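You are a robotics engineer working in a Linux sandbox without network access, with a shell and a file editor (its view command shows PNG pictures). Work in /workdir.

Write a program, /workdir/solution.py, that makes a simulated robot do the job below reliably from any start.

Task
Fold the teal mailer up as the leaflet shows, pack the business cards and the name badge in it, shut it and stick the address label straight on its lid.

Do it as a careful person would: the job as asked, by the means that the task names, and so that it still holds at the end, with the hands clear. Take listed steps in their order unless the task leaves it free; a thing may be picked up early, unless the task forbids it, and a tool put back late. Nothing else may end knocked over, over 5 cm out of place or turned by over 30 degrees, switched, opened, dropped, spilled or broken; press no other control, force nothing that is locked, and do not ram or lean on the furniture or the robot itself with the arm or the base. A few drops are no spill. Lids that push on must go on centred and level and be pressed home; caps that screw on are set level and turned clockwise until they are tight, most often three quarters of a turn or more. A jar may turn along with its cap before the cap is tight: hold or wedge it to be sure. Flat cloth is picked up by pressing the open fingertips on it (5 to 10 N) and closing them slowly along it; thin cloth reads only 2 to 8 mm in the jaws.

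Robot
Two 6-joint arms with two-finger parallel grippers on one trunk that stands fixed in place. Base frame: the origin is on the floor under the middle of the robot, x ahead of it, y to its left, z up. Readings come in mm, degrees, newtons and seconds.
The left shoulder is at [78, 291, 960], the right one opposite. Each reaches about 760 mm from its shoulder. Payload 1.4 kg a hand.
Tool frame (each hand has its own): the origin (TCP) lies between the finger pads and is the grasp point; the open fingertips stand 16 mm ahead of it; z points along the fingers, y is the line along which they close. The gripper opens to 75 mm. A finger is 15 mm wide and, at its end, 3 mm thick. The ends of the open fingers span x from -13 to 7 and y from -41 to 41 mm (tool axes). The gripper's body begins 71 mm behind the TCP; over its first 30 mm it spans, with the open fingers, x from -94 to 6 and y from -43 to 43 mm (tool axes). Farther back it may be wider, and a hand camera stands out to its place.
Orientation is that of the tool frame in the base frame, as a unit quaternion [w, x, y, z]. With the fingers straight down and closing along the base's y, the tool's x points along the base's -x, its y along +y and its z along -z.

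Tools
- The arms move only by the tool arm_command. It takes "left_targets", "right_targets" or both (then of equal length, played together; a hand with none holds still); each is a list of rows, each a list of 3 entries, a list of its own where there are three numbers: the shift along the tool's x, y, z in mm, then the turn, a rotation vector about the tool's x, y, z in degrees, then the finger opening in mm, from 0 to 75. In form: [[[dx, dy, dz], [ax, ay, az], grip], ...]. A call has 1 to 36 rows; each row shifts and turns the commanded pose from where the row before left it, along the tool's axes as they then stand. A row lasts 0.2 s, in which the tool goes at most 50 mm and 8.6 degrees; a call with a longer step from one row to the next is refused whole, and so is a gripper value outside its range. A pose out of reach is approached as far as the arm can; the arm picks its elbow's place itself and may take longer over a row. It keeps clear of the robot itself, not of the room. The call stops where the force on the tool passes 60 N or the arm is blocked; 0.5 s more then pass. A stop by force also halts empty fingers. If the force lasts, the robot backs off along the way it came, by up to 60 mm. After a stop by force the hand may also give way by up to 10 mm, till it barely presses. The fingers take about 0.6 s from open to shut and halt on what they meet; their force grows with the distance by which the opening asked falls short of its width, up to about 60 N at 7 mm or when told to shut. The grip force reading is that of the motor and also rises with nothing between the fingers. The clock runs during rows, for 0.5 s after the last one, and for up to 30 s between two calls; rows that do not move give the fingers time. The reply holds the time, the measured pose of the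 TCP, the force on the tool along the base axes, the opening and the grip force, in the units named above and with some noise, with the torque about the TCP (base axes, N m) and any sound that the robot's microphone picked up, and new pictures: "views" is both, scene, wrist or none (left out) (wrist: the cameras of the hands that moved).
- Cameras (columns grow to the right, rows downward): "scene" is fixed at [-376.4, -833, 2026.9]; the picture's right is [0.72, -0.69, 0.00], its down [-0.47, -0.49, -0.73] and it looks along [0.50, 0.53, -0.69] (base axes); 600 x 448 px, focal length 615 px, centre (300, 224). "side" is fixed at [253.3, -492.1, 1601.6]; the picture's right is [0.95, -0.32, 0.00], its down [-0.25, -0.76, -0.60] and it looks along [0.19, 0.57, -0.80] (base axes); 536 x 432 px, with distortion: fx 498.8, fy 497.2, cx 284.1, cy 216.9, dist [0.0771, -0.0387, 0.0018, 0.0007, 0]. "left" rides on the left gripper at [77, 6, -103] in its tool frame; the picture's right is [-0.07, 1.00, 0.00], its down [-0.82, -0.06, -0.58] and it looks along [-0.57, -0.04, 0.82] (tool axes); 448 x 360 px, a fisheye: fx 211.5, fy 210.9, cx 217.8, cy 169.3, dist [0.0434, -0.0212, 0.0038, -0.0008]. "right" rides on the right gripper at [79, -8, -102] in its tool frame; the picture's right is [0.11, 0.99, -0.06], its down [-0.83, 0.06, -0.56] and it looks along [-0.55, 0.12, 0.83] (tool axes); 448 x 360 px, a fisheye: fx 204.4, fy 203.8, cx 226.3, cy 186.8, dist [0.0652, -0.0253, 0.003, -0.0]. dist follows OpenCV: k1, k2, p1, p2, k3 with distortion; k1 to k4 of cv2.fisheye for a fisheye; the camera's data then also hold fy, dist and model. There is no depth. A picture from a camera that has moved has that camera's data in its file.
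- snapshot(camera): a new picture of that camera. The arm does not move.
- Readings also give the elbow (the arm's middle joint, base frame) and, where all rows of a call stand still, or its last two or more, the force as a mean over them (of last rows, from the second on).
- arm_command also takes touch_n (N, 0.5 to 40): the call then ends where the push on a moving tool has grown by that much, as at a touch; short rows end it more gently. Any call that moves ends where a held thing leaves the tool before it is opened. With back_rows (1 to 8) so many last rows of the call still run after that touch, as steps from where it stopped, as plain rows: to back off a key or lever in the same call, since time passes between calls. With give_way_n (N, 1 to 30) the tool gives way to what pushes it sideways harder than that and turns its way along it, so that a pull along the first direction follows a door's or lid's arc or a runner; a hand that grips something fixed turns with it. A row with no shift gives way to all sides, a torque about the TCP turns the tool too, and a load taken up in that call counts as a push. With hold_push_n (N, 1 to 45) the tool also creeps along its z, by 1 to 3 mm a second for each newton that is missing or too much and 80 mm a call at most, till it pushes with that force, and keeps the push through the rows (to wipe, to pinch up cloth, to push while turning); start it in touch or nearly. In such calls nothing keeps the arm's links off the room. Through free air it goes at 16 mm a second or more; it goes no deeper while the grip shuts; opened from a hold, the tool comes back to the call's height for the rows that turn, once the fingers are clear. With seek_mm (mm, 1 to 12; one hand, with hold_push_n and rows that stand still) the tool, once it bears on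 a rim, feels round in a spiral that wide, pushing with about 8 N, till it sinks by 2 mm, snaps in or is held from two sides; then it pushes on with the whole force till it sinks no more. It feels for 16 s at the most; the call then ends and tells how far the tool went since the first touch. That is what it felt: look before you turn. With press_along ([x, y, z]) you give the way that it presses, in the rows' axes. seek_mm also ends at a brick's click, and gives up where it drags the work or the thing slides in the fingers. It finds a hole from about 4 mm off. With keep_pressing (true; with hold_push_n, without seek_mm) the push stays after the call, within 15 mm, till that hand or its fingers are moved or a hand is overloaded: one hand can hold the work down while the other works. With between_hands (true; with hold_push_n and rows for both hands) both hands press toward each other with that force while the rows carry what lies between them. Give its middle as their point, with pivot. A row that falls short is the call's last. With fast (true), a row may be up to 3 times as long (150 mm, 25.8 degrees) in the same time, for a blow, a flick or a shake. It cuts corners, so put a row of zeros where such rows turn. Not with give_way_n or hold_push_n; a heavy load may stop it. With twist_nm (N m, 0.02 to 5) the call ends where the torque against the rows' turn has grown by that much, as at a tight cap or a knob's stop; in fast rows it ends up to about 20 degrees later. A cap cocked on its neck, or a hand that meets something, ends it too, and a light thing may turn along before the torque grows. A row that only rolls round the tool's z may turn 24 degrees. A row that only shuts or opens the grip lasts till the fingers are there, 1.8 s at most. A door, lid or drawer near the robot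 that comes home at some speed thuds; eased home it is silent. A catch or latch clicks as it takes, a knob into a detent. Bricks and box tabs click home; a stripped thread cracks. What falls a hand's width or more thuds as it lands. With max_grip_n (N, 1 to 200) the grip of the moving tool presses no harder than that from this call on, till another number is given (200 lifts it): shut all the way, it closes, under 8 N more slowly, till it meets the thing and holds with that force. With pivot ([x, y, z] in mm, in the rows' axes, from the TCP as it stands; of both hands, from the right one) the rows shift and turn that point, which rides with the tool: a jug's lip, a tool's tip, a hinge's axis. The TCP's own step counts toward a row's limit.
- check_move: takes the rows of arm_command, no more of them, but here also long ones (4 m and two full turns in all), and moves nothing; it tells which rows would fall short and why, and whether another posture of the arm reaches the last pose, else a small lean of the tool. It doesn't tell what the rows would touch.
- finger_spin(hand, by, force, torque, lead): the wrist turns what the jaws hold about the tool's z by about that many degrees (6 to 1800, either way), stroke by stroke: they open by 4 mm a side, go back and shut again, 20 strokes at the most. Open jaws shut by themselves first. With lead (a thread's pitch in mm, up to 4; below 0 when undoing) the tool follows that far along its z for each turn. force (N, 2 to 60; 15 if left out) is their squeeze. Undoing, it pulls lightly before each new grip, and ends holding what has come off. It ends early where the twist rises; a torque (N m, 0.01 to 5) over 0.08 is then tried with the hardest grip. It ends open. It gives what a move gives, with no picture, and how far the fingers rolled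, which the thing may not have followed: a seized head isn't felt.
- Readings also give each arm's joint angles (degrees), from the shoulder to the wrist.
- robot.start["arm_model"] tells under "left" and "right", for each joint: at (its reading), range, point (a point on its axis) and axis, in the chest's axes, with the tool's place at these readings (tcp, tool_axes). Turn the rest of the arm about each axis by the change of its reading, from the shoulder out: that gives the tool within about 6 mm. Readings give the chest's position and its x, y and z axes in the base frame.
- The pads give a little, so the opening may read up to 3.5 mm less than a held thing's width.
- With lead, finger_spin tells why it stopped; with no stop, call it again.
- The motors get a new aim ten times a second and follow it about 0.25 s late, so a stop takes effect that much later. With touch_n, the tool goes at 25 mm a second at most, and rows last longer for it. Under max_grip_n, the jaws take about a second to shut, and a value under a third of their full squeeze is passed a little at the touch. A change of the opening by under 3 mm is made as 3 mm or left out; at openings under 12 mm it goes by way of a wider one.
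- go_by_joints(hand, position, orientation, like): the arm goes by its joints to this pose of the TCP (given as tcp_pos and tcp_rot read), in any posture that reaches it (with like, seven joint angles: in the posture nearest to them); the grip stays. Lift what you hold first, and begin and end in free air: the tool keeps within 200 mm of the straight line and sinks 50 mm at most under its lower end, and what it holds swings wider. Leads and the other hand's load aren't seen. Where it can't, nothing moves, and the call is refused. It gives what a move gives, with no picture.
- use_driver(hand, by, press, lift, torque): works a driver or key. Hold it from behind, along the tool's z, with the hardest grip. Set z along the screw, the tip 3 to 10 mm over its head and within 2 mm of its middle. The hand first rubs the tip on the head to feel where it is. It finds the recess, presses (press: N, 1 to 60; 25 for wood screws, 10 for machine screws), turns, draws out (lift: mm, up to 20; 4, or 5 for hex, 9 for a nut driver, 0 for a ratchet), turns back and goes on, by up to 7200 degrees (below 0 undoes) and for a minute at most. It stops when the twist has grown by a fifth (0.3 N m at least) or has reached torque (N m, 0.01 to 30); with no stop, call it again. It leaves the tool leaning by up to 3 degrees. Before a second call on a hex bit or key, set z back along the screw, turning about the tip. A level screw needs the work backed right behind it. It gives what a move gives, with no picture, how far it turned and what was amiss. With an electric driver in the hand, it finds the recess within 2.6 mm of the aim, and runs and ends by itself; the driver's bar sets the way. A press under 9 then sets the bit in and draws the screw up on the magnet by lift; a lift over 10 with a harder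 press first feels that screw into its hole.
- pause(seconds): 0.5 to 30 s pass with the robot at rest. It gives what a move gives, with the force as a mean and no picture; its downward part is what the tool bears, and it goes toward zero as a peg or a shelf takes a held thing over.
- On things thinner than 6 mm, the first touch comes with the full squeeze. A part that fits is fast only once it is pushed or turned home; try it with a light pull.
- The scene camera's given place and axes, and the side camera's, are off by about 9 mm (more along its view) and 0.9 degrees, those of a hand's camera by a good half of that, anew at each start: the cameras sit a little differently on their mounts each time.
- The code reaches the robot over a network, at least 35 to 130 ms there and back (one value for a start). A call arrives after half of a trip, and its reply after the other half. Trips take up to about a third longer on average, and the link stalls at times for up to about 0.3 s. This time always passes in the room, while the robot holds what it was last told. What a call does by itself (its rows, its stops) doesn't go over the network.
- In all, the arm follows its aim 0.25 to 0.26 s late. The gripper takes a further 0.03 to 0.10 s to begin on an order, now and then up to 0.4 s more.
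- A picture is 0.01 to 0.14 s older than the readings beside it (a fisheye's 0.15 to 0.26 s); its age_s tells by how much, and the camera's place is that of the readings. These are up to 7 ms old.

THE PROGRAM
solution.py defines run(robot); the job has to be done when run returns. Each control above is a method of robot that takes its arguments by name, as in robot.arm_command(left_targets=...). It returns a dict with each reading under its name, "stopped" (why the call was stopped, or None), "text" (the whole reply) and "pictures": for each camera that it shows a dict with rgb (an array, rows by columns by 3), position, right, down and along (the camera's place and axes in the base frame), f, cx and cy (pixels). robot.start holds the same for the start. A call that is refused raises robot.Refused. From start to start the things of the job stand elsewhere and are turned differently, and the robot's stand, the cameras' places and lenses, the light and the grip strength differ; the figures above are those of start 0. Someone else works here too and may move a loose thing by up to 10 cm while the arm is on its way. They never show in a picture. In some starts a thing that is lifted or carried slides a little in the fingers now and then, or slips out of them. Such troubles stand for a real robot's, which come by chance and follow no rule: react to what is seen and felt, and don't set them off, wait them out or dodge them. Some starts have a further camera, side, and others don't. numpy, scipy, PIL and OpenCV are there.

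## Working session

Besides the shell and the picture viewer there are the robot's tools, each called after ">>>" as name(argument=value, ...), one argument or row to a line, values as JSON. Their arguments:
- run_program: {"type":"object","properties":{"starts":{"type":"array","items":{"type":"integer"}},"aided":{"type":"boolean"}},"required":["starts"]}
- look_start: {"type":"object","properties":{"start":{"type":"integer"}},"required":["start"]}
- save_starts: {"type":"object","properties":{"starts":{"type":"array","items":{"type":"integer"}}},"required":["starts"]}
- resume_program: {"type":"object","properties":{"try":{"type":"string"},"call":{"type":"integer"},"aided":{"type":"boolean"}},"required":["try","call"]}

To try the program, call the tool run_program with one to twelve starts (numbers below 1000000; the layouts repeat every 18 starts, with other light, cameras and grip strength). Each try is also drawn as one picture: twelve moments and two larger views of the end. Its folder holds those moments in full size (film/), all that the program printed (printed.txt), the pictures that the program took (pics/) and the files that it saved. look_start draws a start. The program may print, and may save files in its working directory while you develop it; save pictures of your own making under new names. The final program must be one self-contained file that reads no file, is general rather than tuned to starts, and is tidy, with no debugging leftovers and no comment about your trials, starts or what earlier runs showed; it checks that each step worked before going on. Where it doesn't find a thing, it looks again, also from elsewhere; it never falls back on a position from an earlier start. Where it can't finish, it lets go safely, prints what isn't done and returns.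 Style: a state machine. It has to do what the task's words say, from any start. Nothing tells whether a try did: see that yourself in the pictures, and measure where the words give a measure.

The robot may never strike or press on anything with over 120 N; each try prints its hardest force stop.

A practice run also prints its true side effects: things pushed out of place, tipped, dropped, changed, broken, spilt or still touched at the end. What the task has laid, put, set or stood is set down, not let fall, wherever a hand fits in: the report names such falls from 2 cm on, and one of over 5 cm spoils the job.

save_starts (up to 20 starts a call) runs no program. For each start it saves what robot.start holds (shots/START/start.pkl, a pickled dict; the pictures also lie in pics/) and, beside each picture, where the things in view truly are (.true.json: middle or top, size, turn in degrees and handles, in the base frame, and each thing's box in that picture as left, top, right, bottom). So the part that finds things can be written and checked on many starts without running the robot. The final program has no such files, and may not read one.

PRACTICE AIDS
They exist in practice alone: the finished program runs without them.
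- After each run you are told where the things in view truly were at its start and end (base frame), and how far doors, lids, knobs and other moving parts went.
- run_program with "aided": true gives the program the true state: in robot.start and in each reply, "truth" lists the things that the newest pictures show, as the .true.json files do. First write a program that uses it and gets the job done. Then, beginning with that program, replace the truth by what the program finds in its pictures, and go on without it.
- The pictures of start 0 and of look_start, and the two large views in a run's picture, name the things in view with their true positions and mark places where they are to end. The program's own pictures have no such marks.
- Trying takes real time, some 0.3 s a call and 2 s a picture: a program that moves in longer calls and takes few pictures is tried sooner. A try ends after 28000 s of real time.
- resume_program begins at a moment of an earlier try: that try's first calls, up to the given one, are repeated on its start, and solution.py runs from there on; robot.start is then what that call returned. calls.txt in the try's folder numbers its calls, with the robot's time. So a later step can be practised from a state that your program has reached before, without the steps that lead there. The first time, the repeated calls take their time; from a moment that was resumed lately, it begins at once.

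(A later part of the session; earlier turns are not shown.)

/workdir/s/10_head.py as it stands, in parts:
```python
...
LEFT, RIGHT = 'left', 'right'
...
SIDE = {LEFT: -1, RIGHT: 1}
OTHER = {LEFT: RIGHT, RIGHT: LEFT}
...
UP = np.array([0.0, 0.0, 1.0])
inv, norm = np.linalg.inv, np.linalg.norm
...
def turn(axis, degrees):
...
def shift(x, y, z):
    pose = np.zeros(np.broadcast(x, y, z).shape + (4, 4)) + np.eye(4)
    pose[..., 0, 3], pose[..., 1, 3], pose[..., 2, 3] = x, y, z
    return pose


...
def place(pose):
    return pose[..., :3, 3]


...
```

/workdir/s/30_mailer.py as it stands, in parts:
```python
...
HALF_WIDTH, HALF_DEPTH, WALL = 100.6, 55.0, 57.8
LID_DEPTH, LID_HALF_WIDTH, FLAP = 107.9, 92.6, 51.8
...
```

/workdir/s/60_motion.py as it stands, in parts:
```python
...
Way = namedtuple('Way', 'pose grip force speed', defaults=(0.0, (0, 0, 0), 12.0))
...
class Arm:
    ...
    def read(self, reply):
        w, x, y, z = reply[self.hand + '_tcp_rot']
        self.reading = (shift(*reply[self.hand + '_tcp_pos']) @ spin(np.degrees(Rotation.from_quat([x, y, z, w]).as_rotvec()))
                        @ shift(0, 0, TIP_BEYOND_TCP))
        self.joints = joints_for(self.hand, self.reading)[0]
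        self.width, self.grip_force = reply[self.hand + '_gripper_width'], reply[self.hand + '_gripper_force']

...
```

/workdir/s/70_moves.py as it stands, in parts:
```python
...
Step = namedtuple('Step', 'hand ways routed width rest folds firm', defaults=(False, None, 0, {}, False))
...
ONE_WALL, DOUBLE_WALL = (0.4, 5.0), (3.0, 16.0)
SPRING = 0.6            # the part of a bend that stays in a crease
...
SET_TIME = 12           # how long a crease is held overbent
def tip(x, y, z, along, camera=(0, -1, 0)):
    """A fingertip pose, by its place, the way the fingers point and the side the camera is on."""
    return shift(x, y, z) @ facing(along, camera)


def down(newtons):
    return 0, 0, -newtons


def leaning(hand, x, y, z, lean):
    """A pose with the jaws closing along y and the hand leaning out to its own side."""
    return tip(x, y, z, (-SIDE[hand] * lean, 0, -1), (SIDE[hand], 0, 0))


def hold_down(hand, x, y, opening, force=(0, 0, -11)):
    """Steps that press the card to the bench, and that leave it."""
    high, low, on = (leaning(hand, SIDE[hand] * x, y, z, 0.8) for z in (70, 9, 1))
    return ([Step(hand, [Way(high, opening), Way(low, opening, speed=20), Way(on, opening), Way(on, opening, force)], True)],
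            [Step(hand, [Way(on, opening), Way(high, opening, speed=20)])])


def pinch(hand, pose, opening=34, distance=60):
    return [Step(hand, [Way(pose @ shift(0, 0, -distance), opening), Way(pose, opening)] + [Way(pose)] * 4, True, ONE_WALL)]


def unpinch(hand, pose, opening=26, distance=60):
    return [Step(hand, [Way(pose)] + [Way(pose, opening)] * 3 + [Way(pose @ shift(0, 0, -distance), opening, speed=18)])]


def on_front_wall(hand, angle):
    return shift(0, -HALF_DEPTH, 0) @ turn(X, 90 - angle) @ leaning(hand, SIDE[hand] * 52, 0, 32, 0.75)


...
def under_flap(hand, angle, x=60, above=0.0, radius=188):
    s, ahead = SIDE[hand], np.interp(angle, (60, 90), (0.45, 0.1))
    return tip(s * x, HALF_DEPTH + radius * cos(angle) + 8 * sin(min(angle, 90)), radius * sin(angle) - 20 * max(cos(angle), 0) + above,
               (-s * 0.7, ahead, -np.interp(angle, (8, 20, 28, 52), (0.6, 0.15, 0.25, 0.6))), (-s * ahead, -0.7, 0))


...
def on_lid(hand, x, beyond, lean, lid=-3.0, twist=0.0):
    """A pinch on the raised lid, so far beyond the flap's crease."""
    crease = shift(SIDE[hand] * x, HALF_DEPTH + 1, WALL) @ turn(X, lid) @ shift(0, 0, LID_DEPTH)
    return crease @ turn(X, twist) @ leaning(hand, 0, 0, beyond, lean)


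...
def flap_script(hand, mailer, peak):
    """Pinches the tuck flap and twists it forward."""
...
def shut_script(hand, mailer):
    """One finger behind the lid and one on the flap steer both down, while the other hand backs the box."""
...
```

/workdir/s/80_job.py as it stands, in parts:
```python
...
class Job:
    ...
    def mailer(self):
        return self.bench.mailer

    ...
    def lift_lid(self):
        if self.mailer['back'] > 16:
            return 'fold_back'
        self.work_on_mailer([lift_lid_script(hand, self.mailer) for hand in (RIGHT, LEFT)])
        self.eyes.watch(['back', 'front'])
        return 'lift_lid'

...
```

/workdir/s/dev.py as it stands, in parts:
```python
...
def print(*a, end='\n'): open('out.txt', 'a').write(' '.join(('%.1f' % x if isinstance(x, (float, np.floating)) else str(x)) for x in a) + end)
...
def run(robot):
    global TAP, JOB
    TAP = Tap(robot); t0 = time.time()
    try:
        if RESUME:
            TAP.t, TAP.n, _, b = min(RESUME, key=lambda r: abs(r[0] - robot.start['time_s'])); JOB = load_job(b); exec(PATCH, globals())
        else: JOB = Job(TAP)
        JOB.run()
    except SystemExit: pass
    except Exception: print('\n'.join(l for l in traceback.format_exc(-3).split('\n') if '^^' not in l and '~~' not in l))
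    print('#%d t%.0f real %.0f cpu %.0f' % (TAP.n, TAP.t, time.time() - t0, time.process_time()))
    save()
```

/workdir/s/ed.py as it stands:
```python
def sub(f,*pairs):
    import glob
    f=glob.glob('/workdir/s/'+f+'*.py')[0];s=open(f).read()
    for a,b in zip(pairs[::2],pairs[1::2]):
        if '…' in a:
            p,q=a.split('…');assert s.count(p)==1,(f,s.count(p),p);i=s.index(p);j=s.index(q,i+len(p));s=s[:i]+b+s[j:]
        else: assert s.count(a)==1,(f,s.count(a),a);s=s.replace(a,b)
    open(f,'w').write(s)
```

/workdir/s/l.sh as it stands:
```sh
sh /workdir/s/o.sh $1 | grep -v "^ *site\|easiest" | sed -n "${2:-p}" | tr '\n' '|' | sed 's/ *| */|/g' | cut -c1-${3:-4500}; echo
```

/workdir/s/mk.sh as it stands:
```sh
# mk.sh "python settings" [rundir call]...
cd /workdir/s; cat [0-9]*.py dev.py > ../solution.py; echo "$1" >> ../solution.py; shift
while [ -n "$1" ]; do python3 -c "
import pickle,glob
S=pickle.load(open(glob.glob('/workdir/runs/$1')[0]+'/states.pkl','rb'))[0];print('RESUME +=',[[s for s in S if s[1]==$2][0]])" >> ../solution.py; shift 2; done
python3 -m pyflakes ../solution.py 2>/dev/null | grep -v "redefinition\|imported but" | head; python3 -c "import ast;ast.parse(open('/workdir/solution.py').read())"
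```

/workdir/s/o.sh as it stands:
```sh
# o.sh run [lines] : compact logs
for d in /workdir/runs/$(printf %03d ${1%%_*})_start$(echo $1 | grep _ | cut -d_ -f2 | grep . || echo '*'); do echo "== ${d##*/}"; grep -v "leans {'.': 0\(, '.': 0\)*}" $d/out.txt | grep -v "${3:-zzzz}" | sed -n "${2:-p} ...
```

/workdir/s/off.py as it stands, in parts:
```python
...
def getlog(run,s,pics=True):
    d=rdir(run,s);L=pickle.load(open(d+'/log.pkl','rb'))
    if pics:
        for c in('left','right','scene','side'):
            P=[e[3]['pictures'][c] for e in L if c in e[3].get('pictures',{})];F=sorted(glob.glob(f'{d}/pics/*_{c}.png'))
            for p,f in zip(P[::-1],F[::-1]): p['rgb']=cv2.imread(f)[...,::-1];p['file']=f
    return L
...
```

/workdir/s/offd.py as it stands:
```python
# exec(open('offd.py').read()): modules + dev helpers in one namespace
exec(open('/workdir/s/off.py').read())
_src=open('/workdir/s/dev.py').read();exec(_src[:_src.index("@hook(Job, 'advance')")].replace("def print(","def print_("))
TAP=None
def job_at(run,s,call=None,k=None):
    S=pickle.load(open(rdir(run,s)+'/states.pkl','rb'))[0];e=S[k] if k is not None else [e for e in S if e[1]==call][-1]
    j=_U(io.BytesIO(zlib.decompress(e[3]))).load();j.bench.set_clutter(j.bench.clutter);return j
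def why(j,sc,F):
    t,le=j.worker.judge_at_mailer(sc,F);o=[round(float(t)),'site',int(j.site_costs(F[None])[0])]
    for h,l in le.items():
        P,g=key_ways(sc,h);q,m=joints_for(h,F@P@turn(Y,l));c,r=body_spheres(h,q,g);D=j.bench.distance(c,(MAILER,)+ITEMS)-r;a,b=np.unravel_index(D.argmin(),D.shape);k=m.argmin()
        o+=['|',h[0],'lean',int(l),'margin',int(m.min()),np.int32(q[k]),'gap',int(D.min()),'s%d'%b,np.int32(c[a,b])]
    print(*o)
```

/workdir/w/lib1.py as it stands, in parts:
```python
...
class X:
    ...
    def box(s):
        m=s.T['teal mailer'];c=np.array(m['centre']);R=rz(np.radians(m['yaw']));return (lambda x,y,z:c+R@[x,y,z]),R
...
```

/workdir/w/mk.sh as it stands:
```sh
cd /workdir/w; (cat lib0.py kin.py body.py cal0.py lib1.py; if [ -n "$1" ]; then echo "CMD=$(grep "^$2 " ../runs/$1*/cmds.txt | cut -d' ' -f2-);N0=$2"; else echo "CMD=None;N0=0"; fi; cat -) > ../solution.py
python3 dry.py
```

```bash
cd /workdir/s; sh l.sh 77_5; cat 40_vision.py
```

```text
== 077_start5|#213 t406 lift_lid|#213 t406 fold_back|.217 l e-1,-2,1 w59.8 M3,-20/2/0|.223 r e9,-14,-17 w0.0 M-2,-75/-13/0 ba=82|.226 r e-1,-2,-2 w0.0 M-2,-76/-14/0 ba=52|.228 l e1,1,0 w60.2 M-1,-76/-14/0 ba=52|T 297,38,757/-112 fr=87 ba=52 lfe=-13 rfe=-13 rw=-6|#232 t454 fold_back|.236 l e0,-2,-1 w1.3 M0,-3/1/0|.238 l e1,1,-1 w1.3 M-1,105/22/3|.240 l e2,1,1 w26.2 M-1,105/22/0|T 395,0,757/-90|.247 l e0,0,1 w60.2 M1,1/0/0|.254 r e-9,5,16 w0.0 M1,2/0/0 fr=72 ba=146 LID=16 lbe=-8 rbe=-7|.257 r e-3,-2,-1 w0.0 M1,0/0/0 LID=6 lbe=-7 rbe=-7|.259 l e2,-1,1 w60.2 M2,1/0/0 LID=6 lbe=-7 rbe=-7|T 396,-2,756/-90 fr=72 ba=90 LID=6 lbe=-7 rbe=-7|#263 t520 fold_back|#263 t520 fold_ears|T 393,-24,756/-106|leans {'r': 0, 'l': -6}|T 391,-24,757/-106 ba=82 lfe=90 lbe=93|#288 t605 fold_ears|T 409,1,757/-82|T 407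,3,756/-81 fr=76 rfe=87 rbe=92|#317 t694 fold_ears|#317 t694 fold_sides|.321 l e-3,0,1 w60.2 M0,1/0/0|.326 r e-1,-2,-1 w0.0 M0,1/0/0|.328 l e0,-1,2 w60.2 M3,2/0/0|T 410,1,756/-81 ba=91|#332 t719 fold_sides|leans {'r': -12, 'l': 0}|.336 l e0,1,0 w1.6 M0,1/0/0|.340 r e0,-1,-1 w0.0 M0,1/0/0|.342 l e-3,-2,-1 w1.6 M-6,-4/0/14 fr=72 lo=3|.344 r e-2,-2,-2 w0.0 M-6,-4/0/14 fr=72 lo=3|.346 l e-2,-1,-1 w1.6 M-2,0/0/0 fr=89 ro=35 rt=6 ri=6|.349 r e-3,4,2 w24.6 M-2,0/0/0 fr=89 ba=87 rfe=91 rt=103 ri=46|.351 l e-2,-1,-1 w26.6 M-2,0/0/0 fr=89 ba=87 rfe=91 rt=103 ri=46|.353 l e-1,0,0 w26.6 M-2,0/0/0 fr=89 ba=87 rfe=91 rt=103 ri=46|.355 r e-5,4,3 w5.8 M-6,0/0/3 fr=89 ba=87 rt=76 ri=104|.357 r e-28,4,1 w6.4 M-11,4/1/0 fr=89 ba=87 rt=80 ri=100|.359 r e-41,6,-1 w7.7 M-15,4/1/0 fr=89 ba=87 ri=96|!#360 heard: click, click|.361 r e-50,8,-2 w9.3 M-17,7/2/0 fr=89 ba=87|.363 r e-58,12,-2 w10.9 M-18,10/2/0 fr=89 ba=87|.367 r e-1,-2,-2 w28.8 M2,-10/0/0 fr=89 ba=87|T 409,17,756/-80 fr=89 ro=90 rt=88 ri=93|#371 t778 fold_sides|leans {'r': 0, 'l': -6}|.377 r e-2,-2,-3 w1.3 M0,-2/0/0|.379 l e0,-1,1 w0.0 M0,-2/0/0|.381 r e-1,-1,-3 w1.3 M10,-6/0/23|.383 l e0,-2,0 w0.0 M10,-6/0/23|.385 r e1,-4,-5 w1.3 M2,-4/0/0 lo=34 lt=7 li=6|.388 l e3,4,3 w24.6 M3,-3/0/0 lt=103 li=44|.390 r e-3,-1,-2 w26.2 M3,-3/0/0 lt=103 li=44|.392 r e-3,-2,-3 w26.2 M3,-3/0/0 lt=103 li=44|.394 l e1,2,4 w5.8 M3,-3/0/3 lbe=90 lt=75 li=105|.396 l e32,5,2 w6.1 M17,4/1/0 lt=78 li=102|.398 l e47,7,2 w7.0 M24,7/1/0 lt=81 li=100|.400 l e58,9,1 w8.6 M28,9/1/0|!#401 heard: click, click|.402 l e64,10,1 w9.9 M28,10/1/0|.404 l e69,12,1 w11.5 M29,12/2/0|.408 l e0,0,1 w29.4 M-1,-1/1/0 lbe=90|T 424,-4,757/-79 lo=90 lt=89 li=92|#412 t842 fold_sides|#412 t842 pack|#412 t842 real 559 cpu 12|

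# -------------------------------------------------------------------------------------- seeing

TEAL = 0.27             # least log ratio of green and blue to red in a teal pixel
BLUR = 0.27             # pixels by which blur moves a dark outline outward


def sample(image, pixels, outside=0):
    """An image's values at pixel positions (..., 2)."""
    flat = np.asarray(pixels, np.float32).reshape(-1, 2)
    grid = np.vstack([flat, np.zeros((-len(flat) % 500, 2), np.float32)]).reshape(-1, 500, 2)
    values = cv2.remap(np.asarray(image, np.float32), grid, None, cv2.INTER_LINEAR, borderValue=outside)
    return values.reshape((-1,) + image.shape[2:])[:len(flat)].reshape(np.shape(pixels)[:-1] + image.shape[2:])


def disc(radius):
    return cv2.getStructuringElement(cv2.MORPH_ELLIPSE, (2 * radius + 1, 2 * radius + 1))


def white_of(rgb):
    """The colour that the bench top has in a picture."""
    smooth = cv2.GaussianBlur(rgb.astype(np.float32), (0, 0), 1) + 6
    return np.median(smooth[smooth[..., 0] > np.percentile(smooth[..., 0], 85)], 0)


class View:
    """A picture, scaled so that the bench top is about 1, and the camera that took it."""

    def __init__(self, picture, white):
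        self.lens = {key: picture.get(key) for key in ('f', 'fy', 'cx', 'cy', 'dist', 'model')}
        self.pose = self.told_pose = shift(*picture['position']) @ facing(picture['along'], picture['right'])
        self.colour = (cv2.GaussianBlur(picture['rgb'].astype(np.float32), (0, 0), 0.6) + 6) / np.float32(white)
        self.red = self.colour[..., 0].copy()
        self.tealness = np.log(self.colour[..., 1:].min(-1) / self.red)
        self.teal = self.tealness > TEAL
        self.not_teal = (self.tealness < 0.15) & (self.red > 0.45)

    def project(self, points, pose=None):
        pose, lens = self.pose if pose is None else pose, self.lens
        x, y, z = np.moveaxis((points - place(pose)) @ pose[:3, :3], -1, 0)
        radius = np.hypot(x, y) + 1e-9
        if lens['model'] == 'fisheye':
            angle = np.minimum(np.arctan2(radius, z), 1.5)
            scale = angle * np.polyval(list(lens['dist'])[::-1] + [1], angle ** 2) / radius
        else:
            scale = 1 / np.maximum(z, 1e-3)
        return np.stack([lens['f'] * x * scale + lens['cx'], (lens['fy'] or lens['f']) * y * scale + lens['cy']], -1)

    def evidence(self):
        """1 where the mailer is, -1 where it surely is not, 0 where something dark may hide it."""
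        return self.teal.astype(np.float32) - self.not_teal

    def silhouette(self, mailer, pose=None):
        pixels = self.project(mailer.edges()[0], pose)
        mask = np.zeros(self.red.shape, np.uint8)
        for index in PANEL.values():
            cv2.fillPoly(mask, [np.int32(16 * pixels[EDGE_PANEL == index])], 1, shift=4)
        return mask

    def across(self, points, along, outward, pose=None):
        """For points on edges: their pixels, the way across the edge, and pixels that way per mm."""
        pixels = self.project(points, pose)
        rates = np.stack([self.project(points + step, pose) - pixels for step in np.eye(3)], -1)
        normals = unit(np.einsum('nij,nj->ni', rates, along)[:, ::-1] * [1, -1])
        gains = np.einsum('ni,nij->nj', normals, rates)
        sense = np.sign((gains * outward).sum(1))[:, None]
        return pixels, normals * sense, gains * sense

    def outline_misses(self, mailer, reach, pose):
        """How far the teal outline lies from the model's: points, panels, gains and misses."""
        points, outward, faces = mailer.edges()
        points = points + faces * np.sign(((place(pose) - points) * faces).sum(1))[:, None] * CARD / 2
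        pixels, normals, gains = self.across(points, np.cross(faces, outward), outward, pose)
        beyond = np.maximum(norm(gains, axis=1) * 3.5, 2.5)[:, None] * normals
        mask = self.silhouette(mailer, pose)
        free = np.flatnonzero(sample(mask, pixels + beyond, 1) + sample(mask, pixels + 1.8 * beyond, 1) < 0.3)
        steps = np.arange(-reach - 2, reach + 2.1, 0.5)
        lines = pixels[:, None] + steps[:, None] * normals[:, None]
        teal, red = sample(self.tealness, lines)[free], sample(self.red, lines)[free]
        rise = red[:, 5:-3] - red[:, 3:-5]
        fitting = rise * (teal[:, :-8] > TEAL) * (teal[:, 8:] < 0.2) * (red[:, 8:] > np.maximum(1.6 * red[:, :-8], 0.38))
        found, misses = peaks(fitting, rise, steps[4:-4], 0.05)
        free = free[found]
        return points[free], EDGE_PANEL[free], gains[free], misses[found] - BLUR


def peaks(scores, profiles, steps, least):
    """For each row: whether its best score is a real peak, and where it is, to a part of a step."""
    best, rows = scores.argmax(1), np.arange(len(scores))
    inner = best.clip(1, len(steps) - 2)
    a, b, c = (profiles[rows, inner + k] for k in (-1, 0, 1))
    part = np.clip(0.5 * (a - c) / np.minimum(a - 2 * b + c, -1e-5), -1, 1)
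    return (scores[rows, best] > least) & (best == inner), steps[inner] + part * (steps[1] - steps[0])


def robust_step(gains, misses, state, spread, scale, noise):
    """One Gauss-Newton step that discounts misses far over scale; also gives the information."""
    step = np.zeros(len(state))
    for _ in range(4):
        weights = 1 / (1 + ((misses - gains @ step) / scale) ** 2) / noise ** 2
        information = gains.T @ (gains * weights[:, None])
        step = np.linalg.solve(information + np.diag(spread ** -2.0),
                               gains.T @ (weights * misses) - state / spread ** 2)
    return step, information


Fit = namedtuple('Fit', 'mailer cameras information support')


def fit_mailer(guess, views, pose_spread, angle_spread, camera_spread, reaches, noise=1.0):
    """Fits the mailer's pose, its creases and the cameras' poses to its outline in the views."""
    own = 6 + len(PANELS)
    spread = np.maximum(np.r_[pose_spread, np.zeros(len(PANELS)) + angle_spread,
                              np.tile(camera_spread, len(views))], 1e-3)
    state = np.zeros(len(spread))
    mailer, cameras = guess, [view.pose for view in views]
    for reach in reaches:
        axes = np.einsum('nij,nj->ni', mailer.frames[:, :3, :3], HINGE_AXES)
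        hinges = place(mailer.frames @ shift(*HINGES.T))
        rows, misses = [], []
        for k, (view, camera) in enumerate(zip(views, cameras)):
            points, panels, gains, miss = view.outline_misses(mailer, reach, camera)
            row = np.zeros((len(miss), len(state)))
            row[:, :6] = np.c_[gains, np.radians(np.cross(points - place(mailer.pose), gains))]
            row[:, 6:own] = np.radians((np.cross(points[:, None] - hinges, gains[:, None]) * axes).sum(-1)) * MOVED_BY[panels]
            row[:, own + 6 * k:own + 6 * k + 6] = -np.c_[gains, np.radians(np.cross(points - place(camera), gains))]
            rows.append(row)
            misses.append(miss)
        rows, misses = np.vstack(rows), np.concatenate(misses)
        step, information = robust_step(rows, misses, state, spread, max(reach / 5, 0.5), noise * max(reach / 3, 1))
        state += step
        mailer = Mailer(nudge(guess.pose, state), guess.angles + state[6:own])
        cameras = [nudge(view.pose, state[own + 6 * k:]) for k, view in enumerate(views)]
    return Fit(mailer, cameras, information, int((np.abs(misses - rows @ step) < 1).sum()))


def find_blank(view, height):
    """The flat blank's rough pose on a level at this height, and the share of it that is seen."""
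    cell, half = 6.0, 44
    xs, ys = np.arange(-60, 1000, cell), np.arange(-800, 800, cell)
    seen = sample(view.evidence(), view.project(level_points(xs, ys, height)))
    best = (-1, None)
    for yaw in range(0, 360, 4):
        centred = turn(Z, yaw) @ inv(shift(*BLANK_MIDDLE))
        shape = np.zeros((2 * half + 1, 2 * half + 1), np.float32)
        for panel in PANELS:
            corners = np.asarray(panel.corners) @ centred[:2, :2].T + centred[:2, 3]
            cv2.fillPoly(shape, [np.int32(16 * (corners[:, ::-1] / cell + half))], 1, shift=4)
        scores = cv2.matchTemplate(seen, 2 * shape - cv2.dilate(shape, disc(3)), cv2.TM_CCORR) / shape.sum()
        i, j = np.unravel_index(scores.argmax(), scores.shape)
        if scores[i, j] > best[0]:
            best = (scores[i, j], shift(xs[i + half], ys[j + half], height) @ centred)
    return best


Sighting = namedtuple('Sighting', 'camera information support')


def sight_blank(view, blank):
    """The camera's pose in the frame of the flat blank, which lies roughly at this pose."""
    fit = fit_mailer(Mailer(blank), [view], np.zeros(6), 0, [15] * 3 + [4] * 3, (16, 12, 8, 5, 3, 3))
    rotation = np.kron(np.eye(2), blank[:3, :3])
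    return Sighting(inv(blank) @ fit.cameras[0], rotation.T @ fit.information[-6:, -6:] @ rotation, fit.support)


def fingertip_pixels(views, expected):
    """Where the open fingertips show in a hand's pictures: they stay dark in all of them."""
    green = np.percentile([view.colour[..., 1] for view in views], 85, axis=0)
    right = unit(expected[1] - expected[0])
    down = np.array([-right[1], right[0]])
    offsets = np.arange(-30, 30, 0.2)
    tips = []
    for middle in expected:
        pixels = middle + offsets[:, None, None] * down + offsets[None, :, None] * right
        patch = sample(green, pixels)
        parts, _ = ndimage.label(patch < (np.percentile(patch, 3) + np.percentile(patch[:150], 50)) / 2)
        rows, columns = np.nonzero(parts == 1 + np.bincount(parts.ravel())[1:].argmax())
        end = rows < rows.min() + 12
        tips.append(middle + offsets[rows.min()] * down + offsets[columns[end]].mean() * right)
    return np.array(tips)
```

```bash
cd /workdir/s && cat > /tmp/e.py <<'EOF'
from ed import sub
sub('70', '''def lift_lid_script…def ear_steps''', '''def lift_lid_steps(hand, mailer):
    """The other hand tips the blank up by its front wall, so that this one gets under the flap."""
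    other, s = OTHER[hand], SIDE[hand]
    wall = on_front_wall(other, mailer['front'])
    tipped = shift(-s * 220, 0, 3) @ turn(Y, -s * 7.5) @ shift(s * 220, 0, 0) @ wall
    return (pinch(other, wall)
            + [Step(hand, [Way(under_flap(hand, 8, 122, 70))], True),
               Step(hand, [Way(under_flap(hand, 8, 122))]),
               Step(other, [Way(tipped, speed=9)], width=ONE_WALL),
               Step(hand, [Way(under_flap(hand, 8)), Way(under_flap(hand, 20), speed=9)]),
               Step(other, [Way(wall, speed=9)])]
            + unpinch(other, wall))


def back_script(hand, mailer, peak=None):
    """A fingertip tips the lid forward; with a peak it then slides down to the back wall and bends that over."""
    def at(angle, radius=188, push=0.0, x=60):
        return Way(under_flap(hand, angle, x, 0, radius), 0, (0, -min(push, 0.8), -push), 20 - 2 * push)

    hold, leave = hold_down(OTHER[hand], 192, 0, 60, down(14))
    start = mailer['back'] + 0.7 * mailer['lid'] - 12
    lying = start < 9
    first = lift_lid_steps(hand, mailer) + hold if lying else hold + [Step(hand, [at(start, x=135)], True)]
    tipping = [at(a) for a in np.linspace(28 if lying else start, 104, 7)]
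    away = [at(80), at(65), at(65, x=135)]
    if peak is None:
        return first + [Step(hand, tipping + away, folds={'back': 88})] + leave
    bending = [at(120, 188, 0.4), at(136, 188, 0.6), at(137, 125, 1.2), at(141, 88, 2.4), at(peak, 76, 4)]
    return first + [Step(hand, tipping + bending, rest=SET_TIME, firm=True),
                    Step(hand, [at(138, 85, 1.2), at(120, 110, 0.4), at(100, 150)] + away, folds={'back': SPRING * peak, 'lid': 5, 'front': 74})] + leave


''', "98, 28, 2)", "98, 29, 2)", "98 + 1.3 * lean, 28,", "98 + 1.1 * lean, 29,")
sub('80', '''    def lift_lid(self):…    def fold_back''', '', "return 'lift_lid'", "return 'fold_back'", "98, 31, 0))", "98, 29, 0))")
EOF
PYTHONPATH=. python3 /tmp/e.py; sh mk.sh "USE_TRUTH=True;VERBOSE=('shut','stick_label');PATIENCE=3;CHUNK=2;CHUNK_IF='JOB.state==\"shut\"'" 077_start5 412
```

```text
(no output)
```

>>> resume_program(
  try="077_start5",
  call=412,
  aided=true,
)

```text
start 5: the program ran to its end; ended at 842 s after 0 calls; force stops 0; side effects: none; picture: runs/078_start5/film.png
truly, at the start (base frame, mm): teal mailer middle [428.0, 38.0, 754.0], turned -95.0 degrees; business cards middle [471.0, -292.0, 762.0], turned 172.0 degrees; teal mailer inside top [432.0, 38.0, 755.0], turned -95.0 degrees; name badge middle [328.0, -326.0, 761.0], turned 157.0 degrees; address label middle [622.0, 307.0, 828.0], turned -91.0 degrees; teal mailer right front ear middle [334.0, -76.0, 754.0], turned to -0.0 degrees (shut 90.0, open 0.0); teal mailer right inner wall middle [410.0, -153.0, 754.0], turned to 0.0 degrees (shut 90.0, open 0.0); teal mailer right wall top middle [413.0, -122.0, 754.0], turned to 0.0 degrees (shut 90.0, open 0.0); teal mailer right outer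 wall middle [416.0, -91.0, 754.0], turned to 0.0 degrees (shut 90.0, open 0.0); teal mailer front wall middle [345.0, 46.0, 754.0], turned to 0.0 degrees (shut 90.0, open 0.0); teal mailer right back ear middle [498.0, -92.0, 754.0], turned to 0.0 degrees (shut 90.0, open 0.0); teal mailer back wall middle [512.0, 30.0, 754.0], turned to -0.0 degrees (shut 90.0, open 0.0); teal mailer right lid wing middle [585.0, -91.0, 754.0], turned to 0.0 degrees (shut 90.0, open 0.0); teal mailer left front ear middle [358.0, 168.0, 754.0], turned to -0.0 degrees (shut 90.0, open 0.0); teal mailer left inner wall middle [446.0, 229.0, 754.0], turned to 0.0 degrees (shut 90.0, open 0.0); teal mailer lid middle [594.0, 22.0, 754.0], turned to -0.0 degrees (shut 90.0, open 0.0)
truly, at the end (base frame, mm): teal mailer middle [432.0, -4.0, 754.0], turned -80.0 degrees; business cards middle [471.0, -292.0, 762.0], turned 172.0 degrees; teal mailer inside top [436.0, -3.0, 755.0], turned -80.0 degrees; name badge middle [328.0, -326.0, 761.0], turned 157.0 degrees; address label middle [622.0, 307.0, 828.0], turned -91.0 degrees; teal mailer tuck flap middle [481.0, 5.0, 945.0], turned to 1.1 degrees (shut 90.0, open 0.0); teal mailer left lid wing middle [464.0, 118.0, 867.0], turned to 0.0 degrees (shut 90.0, open 0.0); teal mailer lid middle [485.0, 6.0, 866.0], turned to 3.1 degrees (shut 90.0, open 0.0); teal mailer right lid wing middle [508.0, -106.0, 867.0], turned to -6.1 degrees (shut 90.0, open 0.0); teal mailer left wall top middle [414.0, 94.0, 812.0], turned to 88.7 degrees (shut 90.0, open 0.0); teal mailer left back ear middle [445.0, 99.0, 782.0], turned to 89.5 degrees (shut 90.0, open 0.0); teal mailer right wall top middle [450.0, -101.0, 812.0], turned to 87.8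 degrees (shut 90.0, open 0.0); teal mailer left inner wall middle [415.0, 91.0, 784.0], turned to 91.7 degrees (shut 90.0, open 0.0); teal mailer left outer wall middle [414.0, 96.0, 783.0], turned to 89.6 degrees (shut 90.0, open 0.0); teal mailer left front ear middle [384.0, 88.0, 782.0], turned to 89.5 degrees (shut 90.0, open 0.0); teal mailer back wall middle [487.0, 6.0, 783.0], turned to 89.3 degrees (shut 90.0, open 0.0)
truly, parts that move: teal mailer right front ear turns from 90 (shut) to 0 (open) degrees: -0 at the start, -13.4 to 148.2 on the way, 89.5 at the end; teal mailer right inner wall turns from 90 (shut) to 0 (open) degrees: 0 at the start, 0 to 104.1 on the way, 92.5 at the end; teal mailer right wall top turns from 90 (shut) to 0 (open) degrees: 0 at the start, 0 to 102.9 on the way, 87.8 at the end; teal mailer right outer wall turns from 90 (shut) to 0 (open) degrees: 0 at the start, 0 to 90.5 on the way, 89.6 at the end; teal mailer front wall turns from 90 (shut) to 0 (open) degrees: 0 at the start, 0 to 89.6 on the way, 89.3 at the end; teal mailer right back ear turns from 90 (shut) to 0 (open) degrees: 0 at the start, -19.8 to 154.4 on the way, 89.5 at the end; teal mailer back wall turns from 90 (shut) to 0 (open) degrees: -0 at the start, -0 to 149.6 on the way, 89.3 at the end; teal mailer right lid wing turns from 90 (shut) to 0 (open) degrees: 0 at the start, -6.8 to 0 on the way, -6.1 at the end
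```

```bash
cd /workdir/s; sh l.sh 78_5
```

```text
== 078_start5|Not finished: stopped at the step "fold_sides".|#412 t842 real 0 cpu 1|
```

```bash
cd /workdir/s && sed -i 's/JOB = load_job(b); exec/JOB = load_job(b); JOB.visits.clear(); exec/' dev.py && sh mk.sh "USE_TRUTH=True;VERBOSE=('shut','stick_label');PATIENCE=4;CHUNK=2;CHUNK_IF='JOB.state==\"shut\"'" 077_start5 412
```

```text
(no output)
```

>>> resume_program(
  try="077_start5",
  call=412,
  aided=true,
)

```text
start 5: the program ran to its end; ended at 1204 s after 124 calls; force stops 0; side effects: none; picture: runs/079_start5/film.png
truly, at the start (base frame, mm): teal mailer middle [428.0, 38.0, 754.0], turned -95.0 degrees; business cards middle [471.0, -292.0, 762.0], turned 172.0 degrees; teal mailer inside top [432.0, 38.0, 755.0], turned -95.0 degrees; name badge middle [328.0, -326.0, 761.0], turned 157.0 degrees; address label middle [622.0, 307.0, 828.0], turned -91.0 degrees; teal mailer right front ear middle [334.0, -76.0, 754.0], turned to -0.0 degrees (shut 90.0, open 0.0); teal mailer right inner wall middle [410.0, -153.0, 754.0], turned to 0.0 degrees (shut 90.0, open 0.0); teal mailer right wall top middle [413.0, -122.0, 754.0], turned to 0.0 degrees (shut 90.0, open 0.0); teal mailer right outer wall middle [416.0, -91.0, 754.0], turned to 0.0 degrees (shut 90.0, open 0.0); teal mailer front wall middle [345.0, 46.0, 754.0], turned to 0.0 degrees (shut 90.0, open 0.0); teal mailer right back ear middle [498.0, -92.0, 754.0], turned to 0.0 degrees (shut 90.0, open 0.0); teal mailer back wall middle [512.0, 30.0, 754.0], turned to -0.0 degrees (shut 90.0, open 0.0); teal mailer right lid wing middle [585.0, -91.0, 754.0], turned to 0.0 degrees (shut 90.0, open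 0.0); teal mailer left front ear middle [358.0, 168.0, 754.0], turned to -0.0 degrees (shut 90.0, open 0.0); teal mailer left inner wall middle [446.0, 229.0, 754.0], turned to 0.0 degrees (shut 90.0, open 0.0); teal mailer lid middle [594.0, 22.0, 754.0], turned to -0.0 degrees (shut 90.0, open 0.0)
truly, at the end (base frame, mm): teal mailer middle [551.0, 168.0, 754.0], turned -48.0 degrees; business cards middle [561.0, 144.0, 764.0], turned -138.0 degrees; teal mailer inside top [554.0, 170.0, 755.0], turned -48.0 degrees; name badge middle [511.0, 182.0, 763.0], turned -138.0 degrees; address label middle [622.0, 307.0, 828.0], turned -91.0 degrees; teal mailer tuck flap middle [541.0, 159.0, 919.0], turned to 46.4 degrees (shut 90.0, open 0.0); teal mailer left lid wing middle [501.0, 241.0, 854.0], turned to 102.8 degrees (shut 90.0, open 0.0); teal mailer lid middle [575.0, 190.0, 861.0], turned to 23.0 degrees (shut 90.0, open 0.0); teal mailer left wall top middle [485.0, 241.0, 812.0], turned to 88.5 degrees (shut 90.0, open 0.0); teal mailer left inner wall middle [486.0, 239.0, 784.0], turned to 91.5 degrees (shut 90.0, open 0.0); teal mailer left outer wall middle [483.0, 243.0, 783.0], turned to 89.6 degrees (shut 90.0, open 0.0); teal mailer back wall middle [591.0, 205.0, 783.0], turned to 90.7 degrees (shut 90.0, open 0.0); teal mailer right lid wing middle [619.0, 111.0, 854.0], turned to 102.9 degrees (shut 90.0, open 0.0); teal mailer front wall middle [510.0, 131.0, 783.0], turned to 89.5 degrees (shut 90.0, open 0.0); label feeder middle [666.0, 306.0, 790.0], turned -91.0 degrees; teal mailer right wall top middle [617.0, 95.0, 812.0], turned to 87.6 degrees (shut 90.0, open 0.0)
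truly, parts that move: teal mailer right front ear turns from 90 (shut) to 0 (open) degrees: -0 at the start, -0 to 89.5 on the way, 89.5 at the end; teal mailer right inner wall turns from 90 (shut) to 0 (open) degrees: 0 at the start, 0 to 92.5 on the way, 92.2 at the end; teal mailer right wall top turns from 90 (shut) to 0 (open) degrees: 0 at the start, 0 to 87.8 on the way, 87.6 at the end; teal mailer right outer wall turns from 90 (shut) to 0 (open) degrees: 0 at the start, 0 to 89.6 on the way, 89.6 at the end; teal mailer front wall turns from 90 (shut) to 0 (open) degrees: 0 at the start, 0 to 89.5 on the way, 89.5 at the end; teal mailer right back ear turns from 90 (shut) to 0 (open) degrees: 0 at the start, 0 to 0 on the way, 0 at the end; teal mailer back wall turns from 90 (shut) to 0 (open) degrees: -0 at the start, -0 to 91.3 on the way, 90.7 at the end; teal mailer right lid wing turns from 90 (shut) to 0 (open) degrees: 0 at the start, -6.1 to 172 on the way, 102.9 at the end
```

```bash
cd /workdir/s; sh l.sh 79_5
```

```text
== 079_start5|#412 t842 fold_sides|#412 t842 pack|T 424,-4,756/-79 fr=89 ba=90 lfe=90 lbe=90 lo=88 lt=89 li=92 rfe=90 rbe=90 rw=-6 ro=90 rt=88 ri=92|T 425,-5,756/-79|#432 t885 pack|aside name badge [ 485 -350 771.4] -3.4 54.0|#449 t916 pack|T 425,-5,757/-79|T 427,-4,756/-80|#468 t956 pack|#468 t956 fold_wings|T 427,-4,757/-80 lw=103|#482 t1002 fold_wings|T 428,-4,757/-80 rw=103|#495 t1043 fold_wings|#495 t1043 fold_flap|leans {'l': 12}|T 431,56,756/-49 LID=23|#505 t1077 fold_flap|leans {'l': 12}|T 524,142,757/-49|#515 t1116 fold_flap|leans {'l': 18}|T 540,158,757/-48 fl=38|#525 t1155 fold_flap|leans {'l': 24}|T 542,168,756/-48 fl=46|Not finished: stopped at the step "fold_flap".|#536 t1204 real 394 cpu 13|
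```

```bash
cd /workdir/s && cat > /tmp/q.py <<'EOF'
exec(open('offd.py').read())
L=getlog(79,5,False);j=job_at(79,5,495);M=j.bench.mailer.pose
for n,name,k,r,st in L:
    if 495<n<=505 and st:
        a=j.hands[LEFT];a.read(r);P=inv(M)@a.pose;A=inv(M)@st[LEFT][2]
        print(n,name,[(x[0],len(k[x])) for x in k if 'targets' in x],place(P),P[:3,2].round(2),'aim',place(A),A[:3,2].round(2),a.width,a.joints.round())
EOF
python3 /tmp/q.py; ls /workdir/runs/079_start5/film; grep -n "^49[5-9]\|^50[0-3]" /workdir/runs/079_start5/calls.txt | cut -c1-80
```

```text
496 arm_command [('l', 9)] [-75.4  50.1 242.4] [ 0.6  0.  -0.8] aim [-75.1  52.1 241.8] [ 0.5  0.  -0.8] 44.8 [ 21.  31.  59.  69.  61. -55.]
497 arm_command [('l', 1)] [-75.2  51.9 241.3] [ 0.5  0.  -0.8] aim [-75.1  52.1 241.8] [ 0.5  0.  -0.8] 44.8 [ 21.  32.  59.  69.  61. -55.]
498 arm_command [('l', 12)] [-15.8  52.2 179.3] [ 0.5  0.  -0.8] aim [-15.   53.2 181.7] [ 0.5  0.  -0.8] 1.0 [ 28.  38.  63.  55.  64. -48.]
499 arm_command [('l', 22)] [-20.9  79.7 131.8] [ 0.5  0.8 -0.1] aim [-15.   83.9 157.5] [ 0.5  0.8 -0.1] 1.0 [ 42.  41. 131. -75. 109. -86.]
500 pause [] [-19.6  78.5 131.8] [ 0.5  0.8 -0.1] aim [-15.   83.9 157.5] [ 0.5  0.8 -0.1] 1.0 [ 42.  41. 131. -75. 109. -86.]
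501 arm_command [('l', 12)] [-68.9 -10.3 191.5] [ 0.5  0.8 -0.4] aim [-68.   -8.5 195.9] [ 0.5  0.8 -0.4] 20.2 [ 48.  -0. 145. -31. 109. -67.]
502 arm_command [('l', 15)] [-31.8   5.4 230.1] [ 0.5  0.  -0.9] aim [-32.5   7.1 229.3] [ 0.5  0.  -0.9] 74.6 [ 31.  34.  57.  69.  70. -27.]
00_842s.png
01_889s.png
02_889s.png
03_937s.png
04_986s.png
05_986s.png
06_1040s.png
07_1040s.png
08_1103s.png
09_1164s.png
10_1164s.png
11_1204s.png
495:495 1042.8 s snapshot
496:496 1045.6 s arm_command
497:497 1046.4 s arm_command
498:498 1050.2 s arm_command
499:499 1055.2 s arm_command
500:500 1067.8 s pause
501:501 1071.0 s arm_command
502:502 1074.7 s arm_command
503:503 1074.8 s snapshotTraceback (most recent call last):
  File "/tmp/q.py", line 5, in <module>
    a=j.hands[LEFT];a.read(r);P=inv(M)@a.pose;A=inv(M)@st[LEFT][2]
                    ~~~~~~^^^
  File "<string>", line 796, in read
KeyError: 'left_tcp_rot'
```

```bash
cd /workdir/s && cat > /tmp/e.py <<'EOF'
from ed import sub
sub('70', '''def flap_script…def shut_script''', '''def flap_script(hand, mailer, peak):
    """One hand pinches the tuck flap and twists it forward, while the other holds the box."""
    def at(twist, lid=mailer['back'] + mailer['lid'] - 90):
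        return on_lid(hand, 20, 18, 1.0, lid, twist)

    other, start, rest = OTHER[hand], mailer['flap'], SPRING * peak
    wall = on_front_wall(other, 90)
    bend = [Way(at(twist, np.interp(twist, (0, 60, 110), (-3, -14, -24))), 0, (0, 0.6, -2), 8) for twist in np.linspace(start, peak, 5)]
    return (pinch(other, wall) + [Step(other, [Way(wall, force=down(9))])] + pinch(hand, at(start), 45, 85)
            + [Step(hand, bend, width=ONE_WALL, rest=SET_TIME, folds={'flap': rest, 'lid': 0})]
            + unpinch(hand, at(rest, 0), 20, 75) + unpinch(other, wall))


''')
EOF
PYTHONPATH=. python3 /tmp/e.py; sh mk.sh "USE_TRUTH=True;VERBOSE=('fold_flap','shut','stick_label');PATIENCE=2;CHUNK=2;CHUNK_IF='JOB.state==\"shut\"'" 079_start5 495
```

```text
(no output)
```

>>> resume_program(
  try="079_start5",
  call=495,
  aided=true,
)

```text
start 5: the program ran to its end; ended at 1192 s after 77 calls; force stops 0; side effects: none; picture: runs/080_start5/film.png
truly, at the start (base frame, mm): teal mailer middle [428.0, 38.0, 754.0], turned -95.0 degrees; business cards middle [471.0, -292.0, 762.0], turned 172.0 degrees; teal mailer inside top [432.0, 38.0, 755.0], turned -95.0 degrees; name badge middle [328.0, -326.0, 761.0], turned 157.0 degrees; address label middle [622.0, 307.0, 828.0], turned -91.0 degrees; teal mailer right front ear middle [334.0, -76.0, 754.0], turned to -0.0 degrees (shut 90.0, open 0.0); teal mailer right inner wall middle [410.0, -153.0, 754.0], turned to 0.0 degrees (shut 90.0, open 0.0); teal mailer right wall top middle [413.0, -122.0, 754.0], turned to 0.0 degrees (shut 90.0, open 0.0); teal mailer right outer wall middle [416.0, -91.0, 754.0], turned to 0.0 degrees (shut 90.0, open 0.0); teal mailer front wall middle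 [345.0, 46.0, 754.0], turned to 0.0 degrees (shut 90.0, open 0.0); teal mailer right back ear middle [498.0, -92.0, 754.0], turned to 0.0 degrees (shut 90.0, open 0.0); teal mailer back wall middle [512.0, 30.0, 754.0], turned to -0.0 degrees (shut 90.0, open 0.0); teal mailer right lid wing middle [585.0, -91.0, 754.0], turned to 0.0 degrees (shut 90.0, open 0.0); teal mailer left front ear middle [358.0, 168.0, 754.0], turned to -0.0 degrees (shut 90.0, open 0.0); teal mailer left inner wall middle [446.0, 229.0, 754.0], turned to 0.0 degrees (shut 90.0, open 0.0); teal mailer lid middle [594.0, 22.0, 754.0], turned to -0.0 degrees (shut 90.0, open 0.0)
truly, at the end (base frame, mm): teal mailer middle [424.0, 0.0, 754.0], turned -63.0 degrees; business cards middle [444.0, -27.0, 764.0], turned -152.0 degrees; name badge middle [418.0, 41.0, 763.0], turned -151.0 degrees; address label middle [622.0, 307.0, 828.0], turned -91.0 degrees; teal mailer tuck flap middle [371.0, -27.0, 862.0], turned to 55.2 degrees (shut 90.0, open 0.0); teal mailer lid middle [432.0, 4.0, 842.0], turned to 55.2 degrees (shut 90.0, open 0.0); teal mailer left lid wing middle [381.0, 76.0, 825.0], turned to 103.0 degrees (shut 90.0, open 0.0); teal mailer left wall top middle [379.0, 88.0, 812.0], turned to 88.5 degrees (shut 90.0, open 0.0); teal mailer right lid wing middle [460.0, -80.0, 825.0], turned to 103.0 degrees (shut 90.0, open 0.0); teal mailer back wall middle [473.0, 24.0, 783.0], turned to 91.0 degrees (shut 90.0, open 0.0); teal mailer right wall top middle [469.0, -88.0, 812.0], turned to 87.6 degrees (shut 90.0, open 0.0); teal mailer left outer wall middle [378.0, 90.0, 783.0], turned to 89.6 degrees (shut 90.0, open 0.0); teal mailer front wall middle [375.0, -25.0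, 783.0], turned to 90.7 degrees (shut 90.0, open 0.0); teal mailer right inner wall middle [468.0, -86.0, 784.0], turned to 92.2 degrees (shut 90.0, open 0.0); teal mailer right outer wall middle [470.0, -90.0, 783.0], turned to 89.6 degrees (shut 90.0, open 0.0); teal mailer right front ear middle [442.0, -102.0, 781.0], turned to 89.5 degrees (shut 90.0, open 0.0)
truly, parts that move: teal mailer right front ear turns from 90 (shut) to 0 (open) degrees: -0 at the start, -0 to 89.5 on the way, 89.5 at the end; teal mailer right inner wall turns from 90 (shut) to 0 (open) degrees: 0 at the start, 0 to 92.5 on the way, 92.2 at the end; teal mailer right wall top turns from 90 (shut) to 0 (open) degrees: 0 at the start, 0 to 87.8 on the way, 87.6 at the end; teal mailer right outer wall turns from 90 (shut) to 0 (open) degrees: 0 at the start, 0 to 89.6 on the way, 89.6 at the end; teal mailer front wall turns from 90 (shut) to 0 (open) degrees: 0 at the start, 0 to 91.3 on the way, 90.7 at the end; teal mailer right back ear turns from 90 (shut) to 0 (open) degrees: 0 at the start, 0 to 0 on the way, 0 at the end; teal mailer back wall turns from 90 (shut) to 0 (open) degrees: -0 at the start, -0 to 91.3 on the way, 91 at the end; teal mailer right lid wing turns from 90 (shut) to 0 (open) degrees: 0 at the start, -6.1 to 172 on the way, 103 at the end
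```

```bash
cd /workdir/s; sh l.sh 80_5
```

```text
== 080_start5|#495 t1043 fold_wings|#495 t1043 fold_flap|.500 r e-1,0,-4 w1.0 M0,0/0/0|.502 r e0,-1,-6 w1.0 M0,0/0/0|.506 l e-1,-1,-1 w1.0 M0,0/0/0|.508 l e-1,-1,1 w1.0 M0,0/0/0 ba=84 LID=-15 fl=106|.511 l e0,0,2 w19.8 M0,0/0/0 fl=63|.513 r e-3,0,-2 w26.2 M0,0/0/0 fl=63|T 428,-4,756/-80 fr=90 ba=90 fl=63 lfe=90 lbe=90 lw=103 lo=90 lt=89 li=92 rfe=90 rbe=90 rw=103 ro=90 rt=88 ri=92|#517 t1093 fold_flap|#517 t1093 shut|leans {'r': -18, 'l': 0}|.522 l e0,-1,1 w0.0 M0,0/0/0|.524 l e-2,-3,-2 w0.0 M0,-3/1/0|.529 r e-1,2,-1 w45.4 M0,-3/1/0|.531 r e-8,6,13 w38.4 M-5,-3/1/0 LID=11 fl=114|.533 r e-10,5,12 w40.6 M-10,3/2/0 LID=51 fl=114|.535 r e-9,5,8 w44.2 M-10,4/3/0 LID=67 fl=114|.537 r e-7,8,6 w56.3 M-8,1/3/0 LID=86|.539 r e-7,6,4 w56.3 M-8,1/3/0 LID=87 fl=57|.542 r e-3,0,-3 w56.0 M-6,-7/6/0 LID=55 fl=57|.544 l e0,-2,0 w0.0 M-6,-7/6/0 LID=55 fl=57|T 419,0,756/-74 LID=55 fl=57|#548 t1149 shut|.551 l e-1,-1,0 w0.0 M0,0/0/0|.553 l e-1,-3,-1 w0.0 M0,-3/1/0|.557 r e-1,0,-2 w74.9 M0,-3/1/0 fl=60|.559 r e1,-1,-2 w44.5 M-4,11/7/0 LID=76 fl=92|.561 r e-5,6,5 w56.6 M-4,6/8/0 LID=87 fl=63|.563 r e-5,5,3 w56.3 M-4,6/8/0 LID=87 fl=54|.566 r e-3,0,-2 w56.3 M-1,-4/11/0 LID=55 fl=55|.568 l e0,-3,-1 w0.0 M-1,-4/11/0 LID=55 fl=55|T 416,0,756/-63|Not finished: stopped at the step "shut".|#572 t1192 real 189 cpu 4|
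```

```bash
cd /workdir/s && cat > /tmp/e.py <<'EOF'
from ed import sub
sub('70', '''def shut_script…def press_steps''', '''def shut_script(hand, mailer):
    """One finger behind the lid and one on the flap steer both down, while the other hand backs the box."""
    hinge = shift(-SIDE[hand] * 20, HALF_DEPTH, WALL)

    def by_flap(lid, flap, radius, tilt, opening, above=0.0):
        near = place(hinge @ turn(X, lid) @ shift(0, 0, LID_DEPTH) @ turn(X, flap) @ shift(0, 2, radius))
        force = np.interp(lid - start, (5, 30), (0, 1)) * np.array([0, 0.9, -1.8])
        return Way(shift(*near + above * UP) @ turn(X, tilt) @ leaning(hand, 0, opening / 2, 0, 0.3), opening, force, 7)

    def on_top(push, above=0.0):
        return Way(leaning(hand, place(hinge)[X], -36, WALL + above, 0.3), 62, down(push), 7 + above / 6)

    def behind(x, gap, z, push=0.0):
        return Way(tip(-s * x, HALF_DEPTH + 7 + gap, z, (s * 0.9, -0.1, -1)), 0, down(push))

    other, s, start = OTHER[hand], SIDE[hand], mailer['back'] + mailer['lid'] - 90
    stages = [(2, 112, 38, 5, 42), (20, 115, 38, 15, 38), (45, 115, 38, 25, 39), (58, 115, 38, 30, 41),
              (70, 114, 33, 26, 44), (76, 110, 24, 15, 48), (83, 102, 11, 6, 53)][(start > 12) + (start > 35):]
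    approach = [by_flap(start, mailer['flap'], 38, stages[0][3], 46 + start / 2, above) for above in (35, 0)]
    return [Step(other, [behind(150, 30, 50), behind(35, 14, 10), behind(35, 2, 6), behind(35, 2, 0), behind(35, 2, 0, 6)], True),
            Step(hand, approach + [by_flap(*stage) for stage in stages[:1] * 2 + stages], True),
            Step(hand, [on_top(3), on_top(8)], rest=SET_TIME),
            Step(hand, [on_top(0), on_top(0, 70)], folds={'lid': 88, 'flap': 92}),
            Step(other, [behind(35, 2, 0), behind(35, 14, 12), behind(150, 30, 50)])]


''')
EOF
PYTHONPATH=. python3 /tmp/e.py; sh mk.sh "USE_TRUTH=True;VERBOSE=('fold_flap','shut','stick_label');PATIENCE=2;CHUNK=2;CHUNK_IF='JOB.state==\"shut\"';CAMS=('scene','own','other')" 080_start5 517
```

```text
(no output)
```

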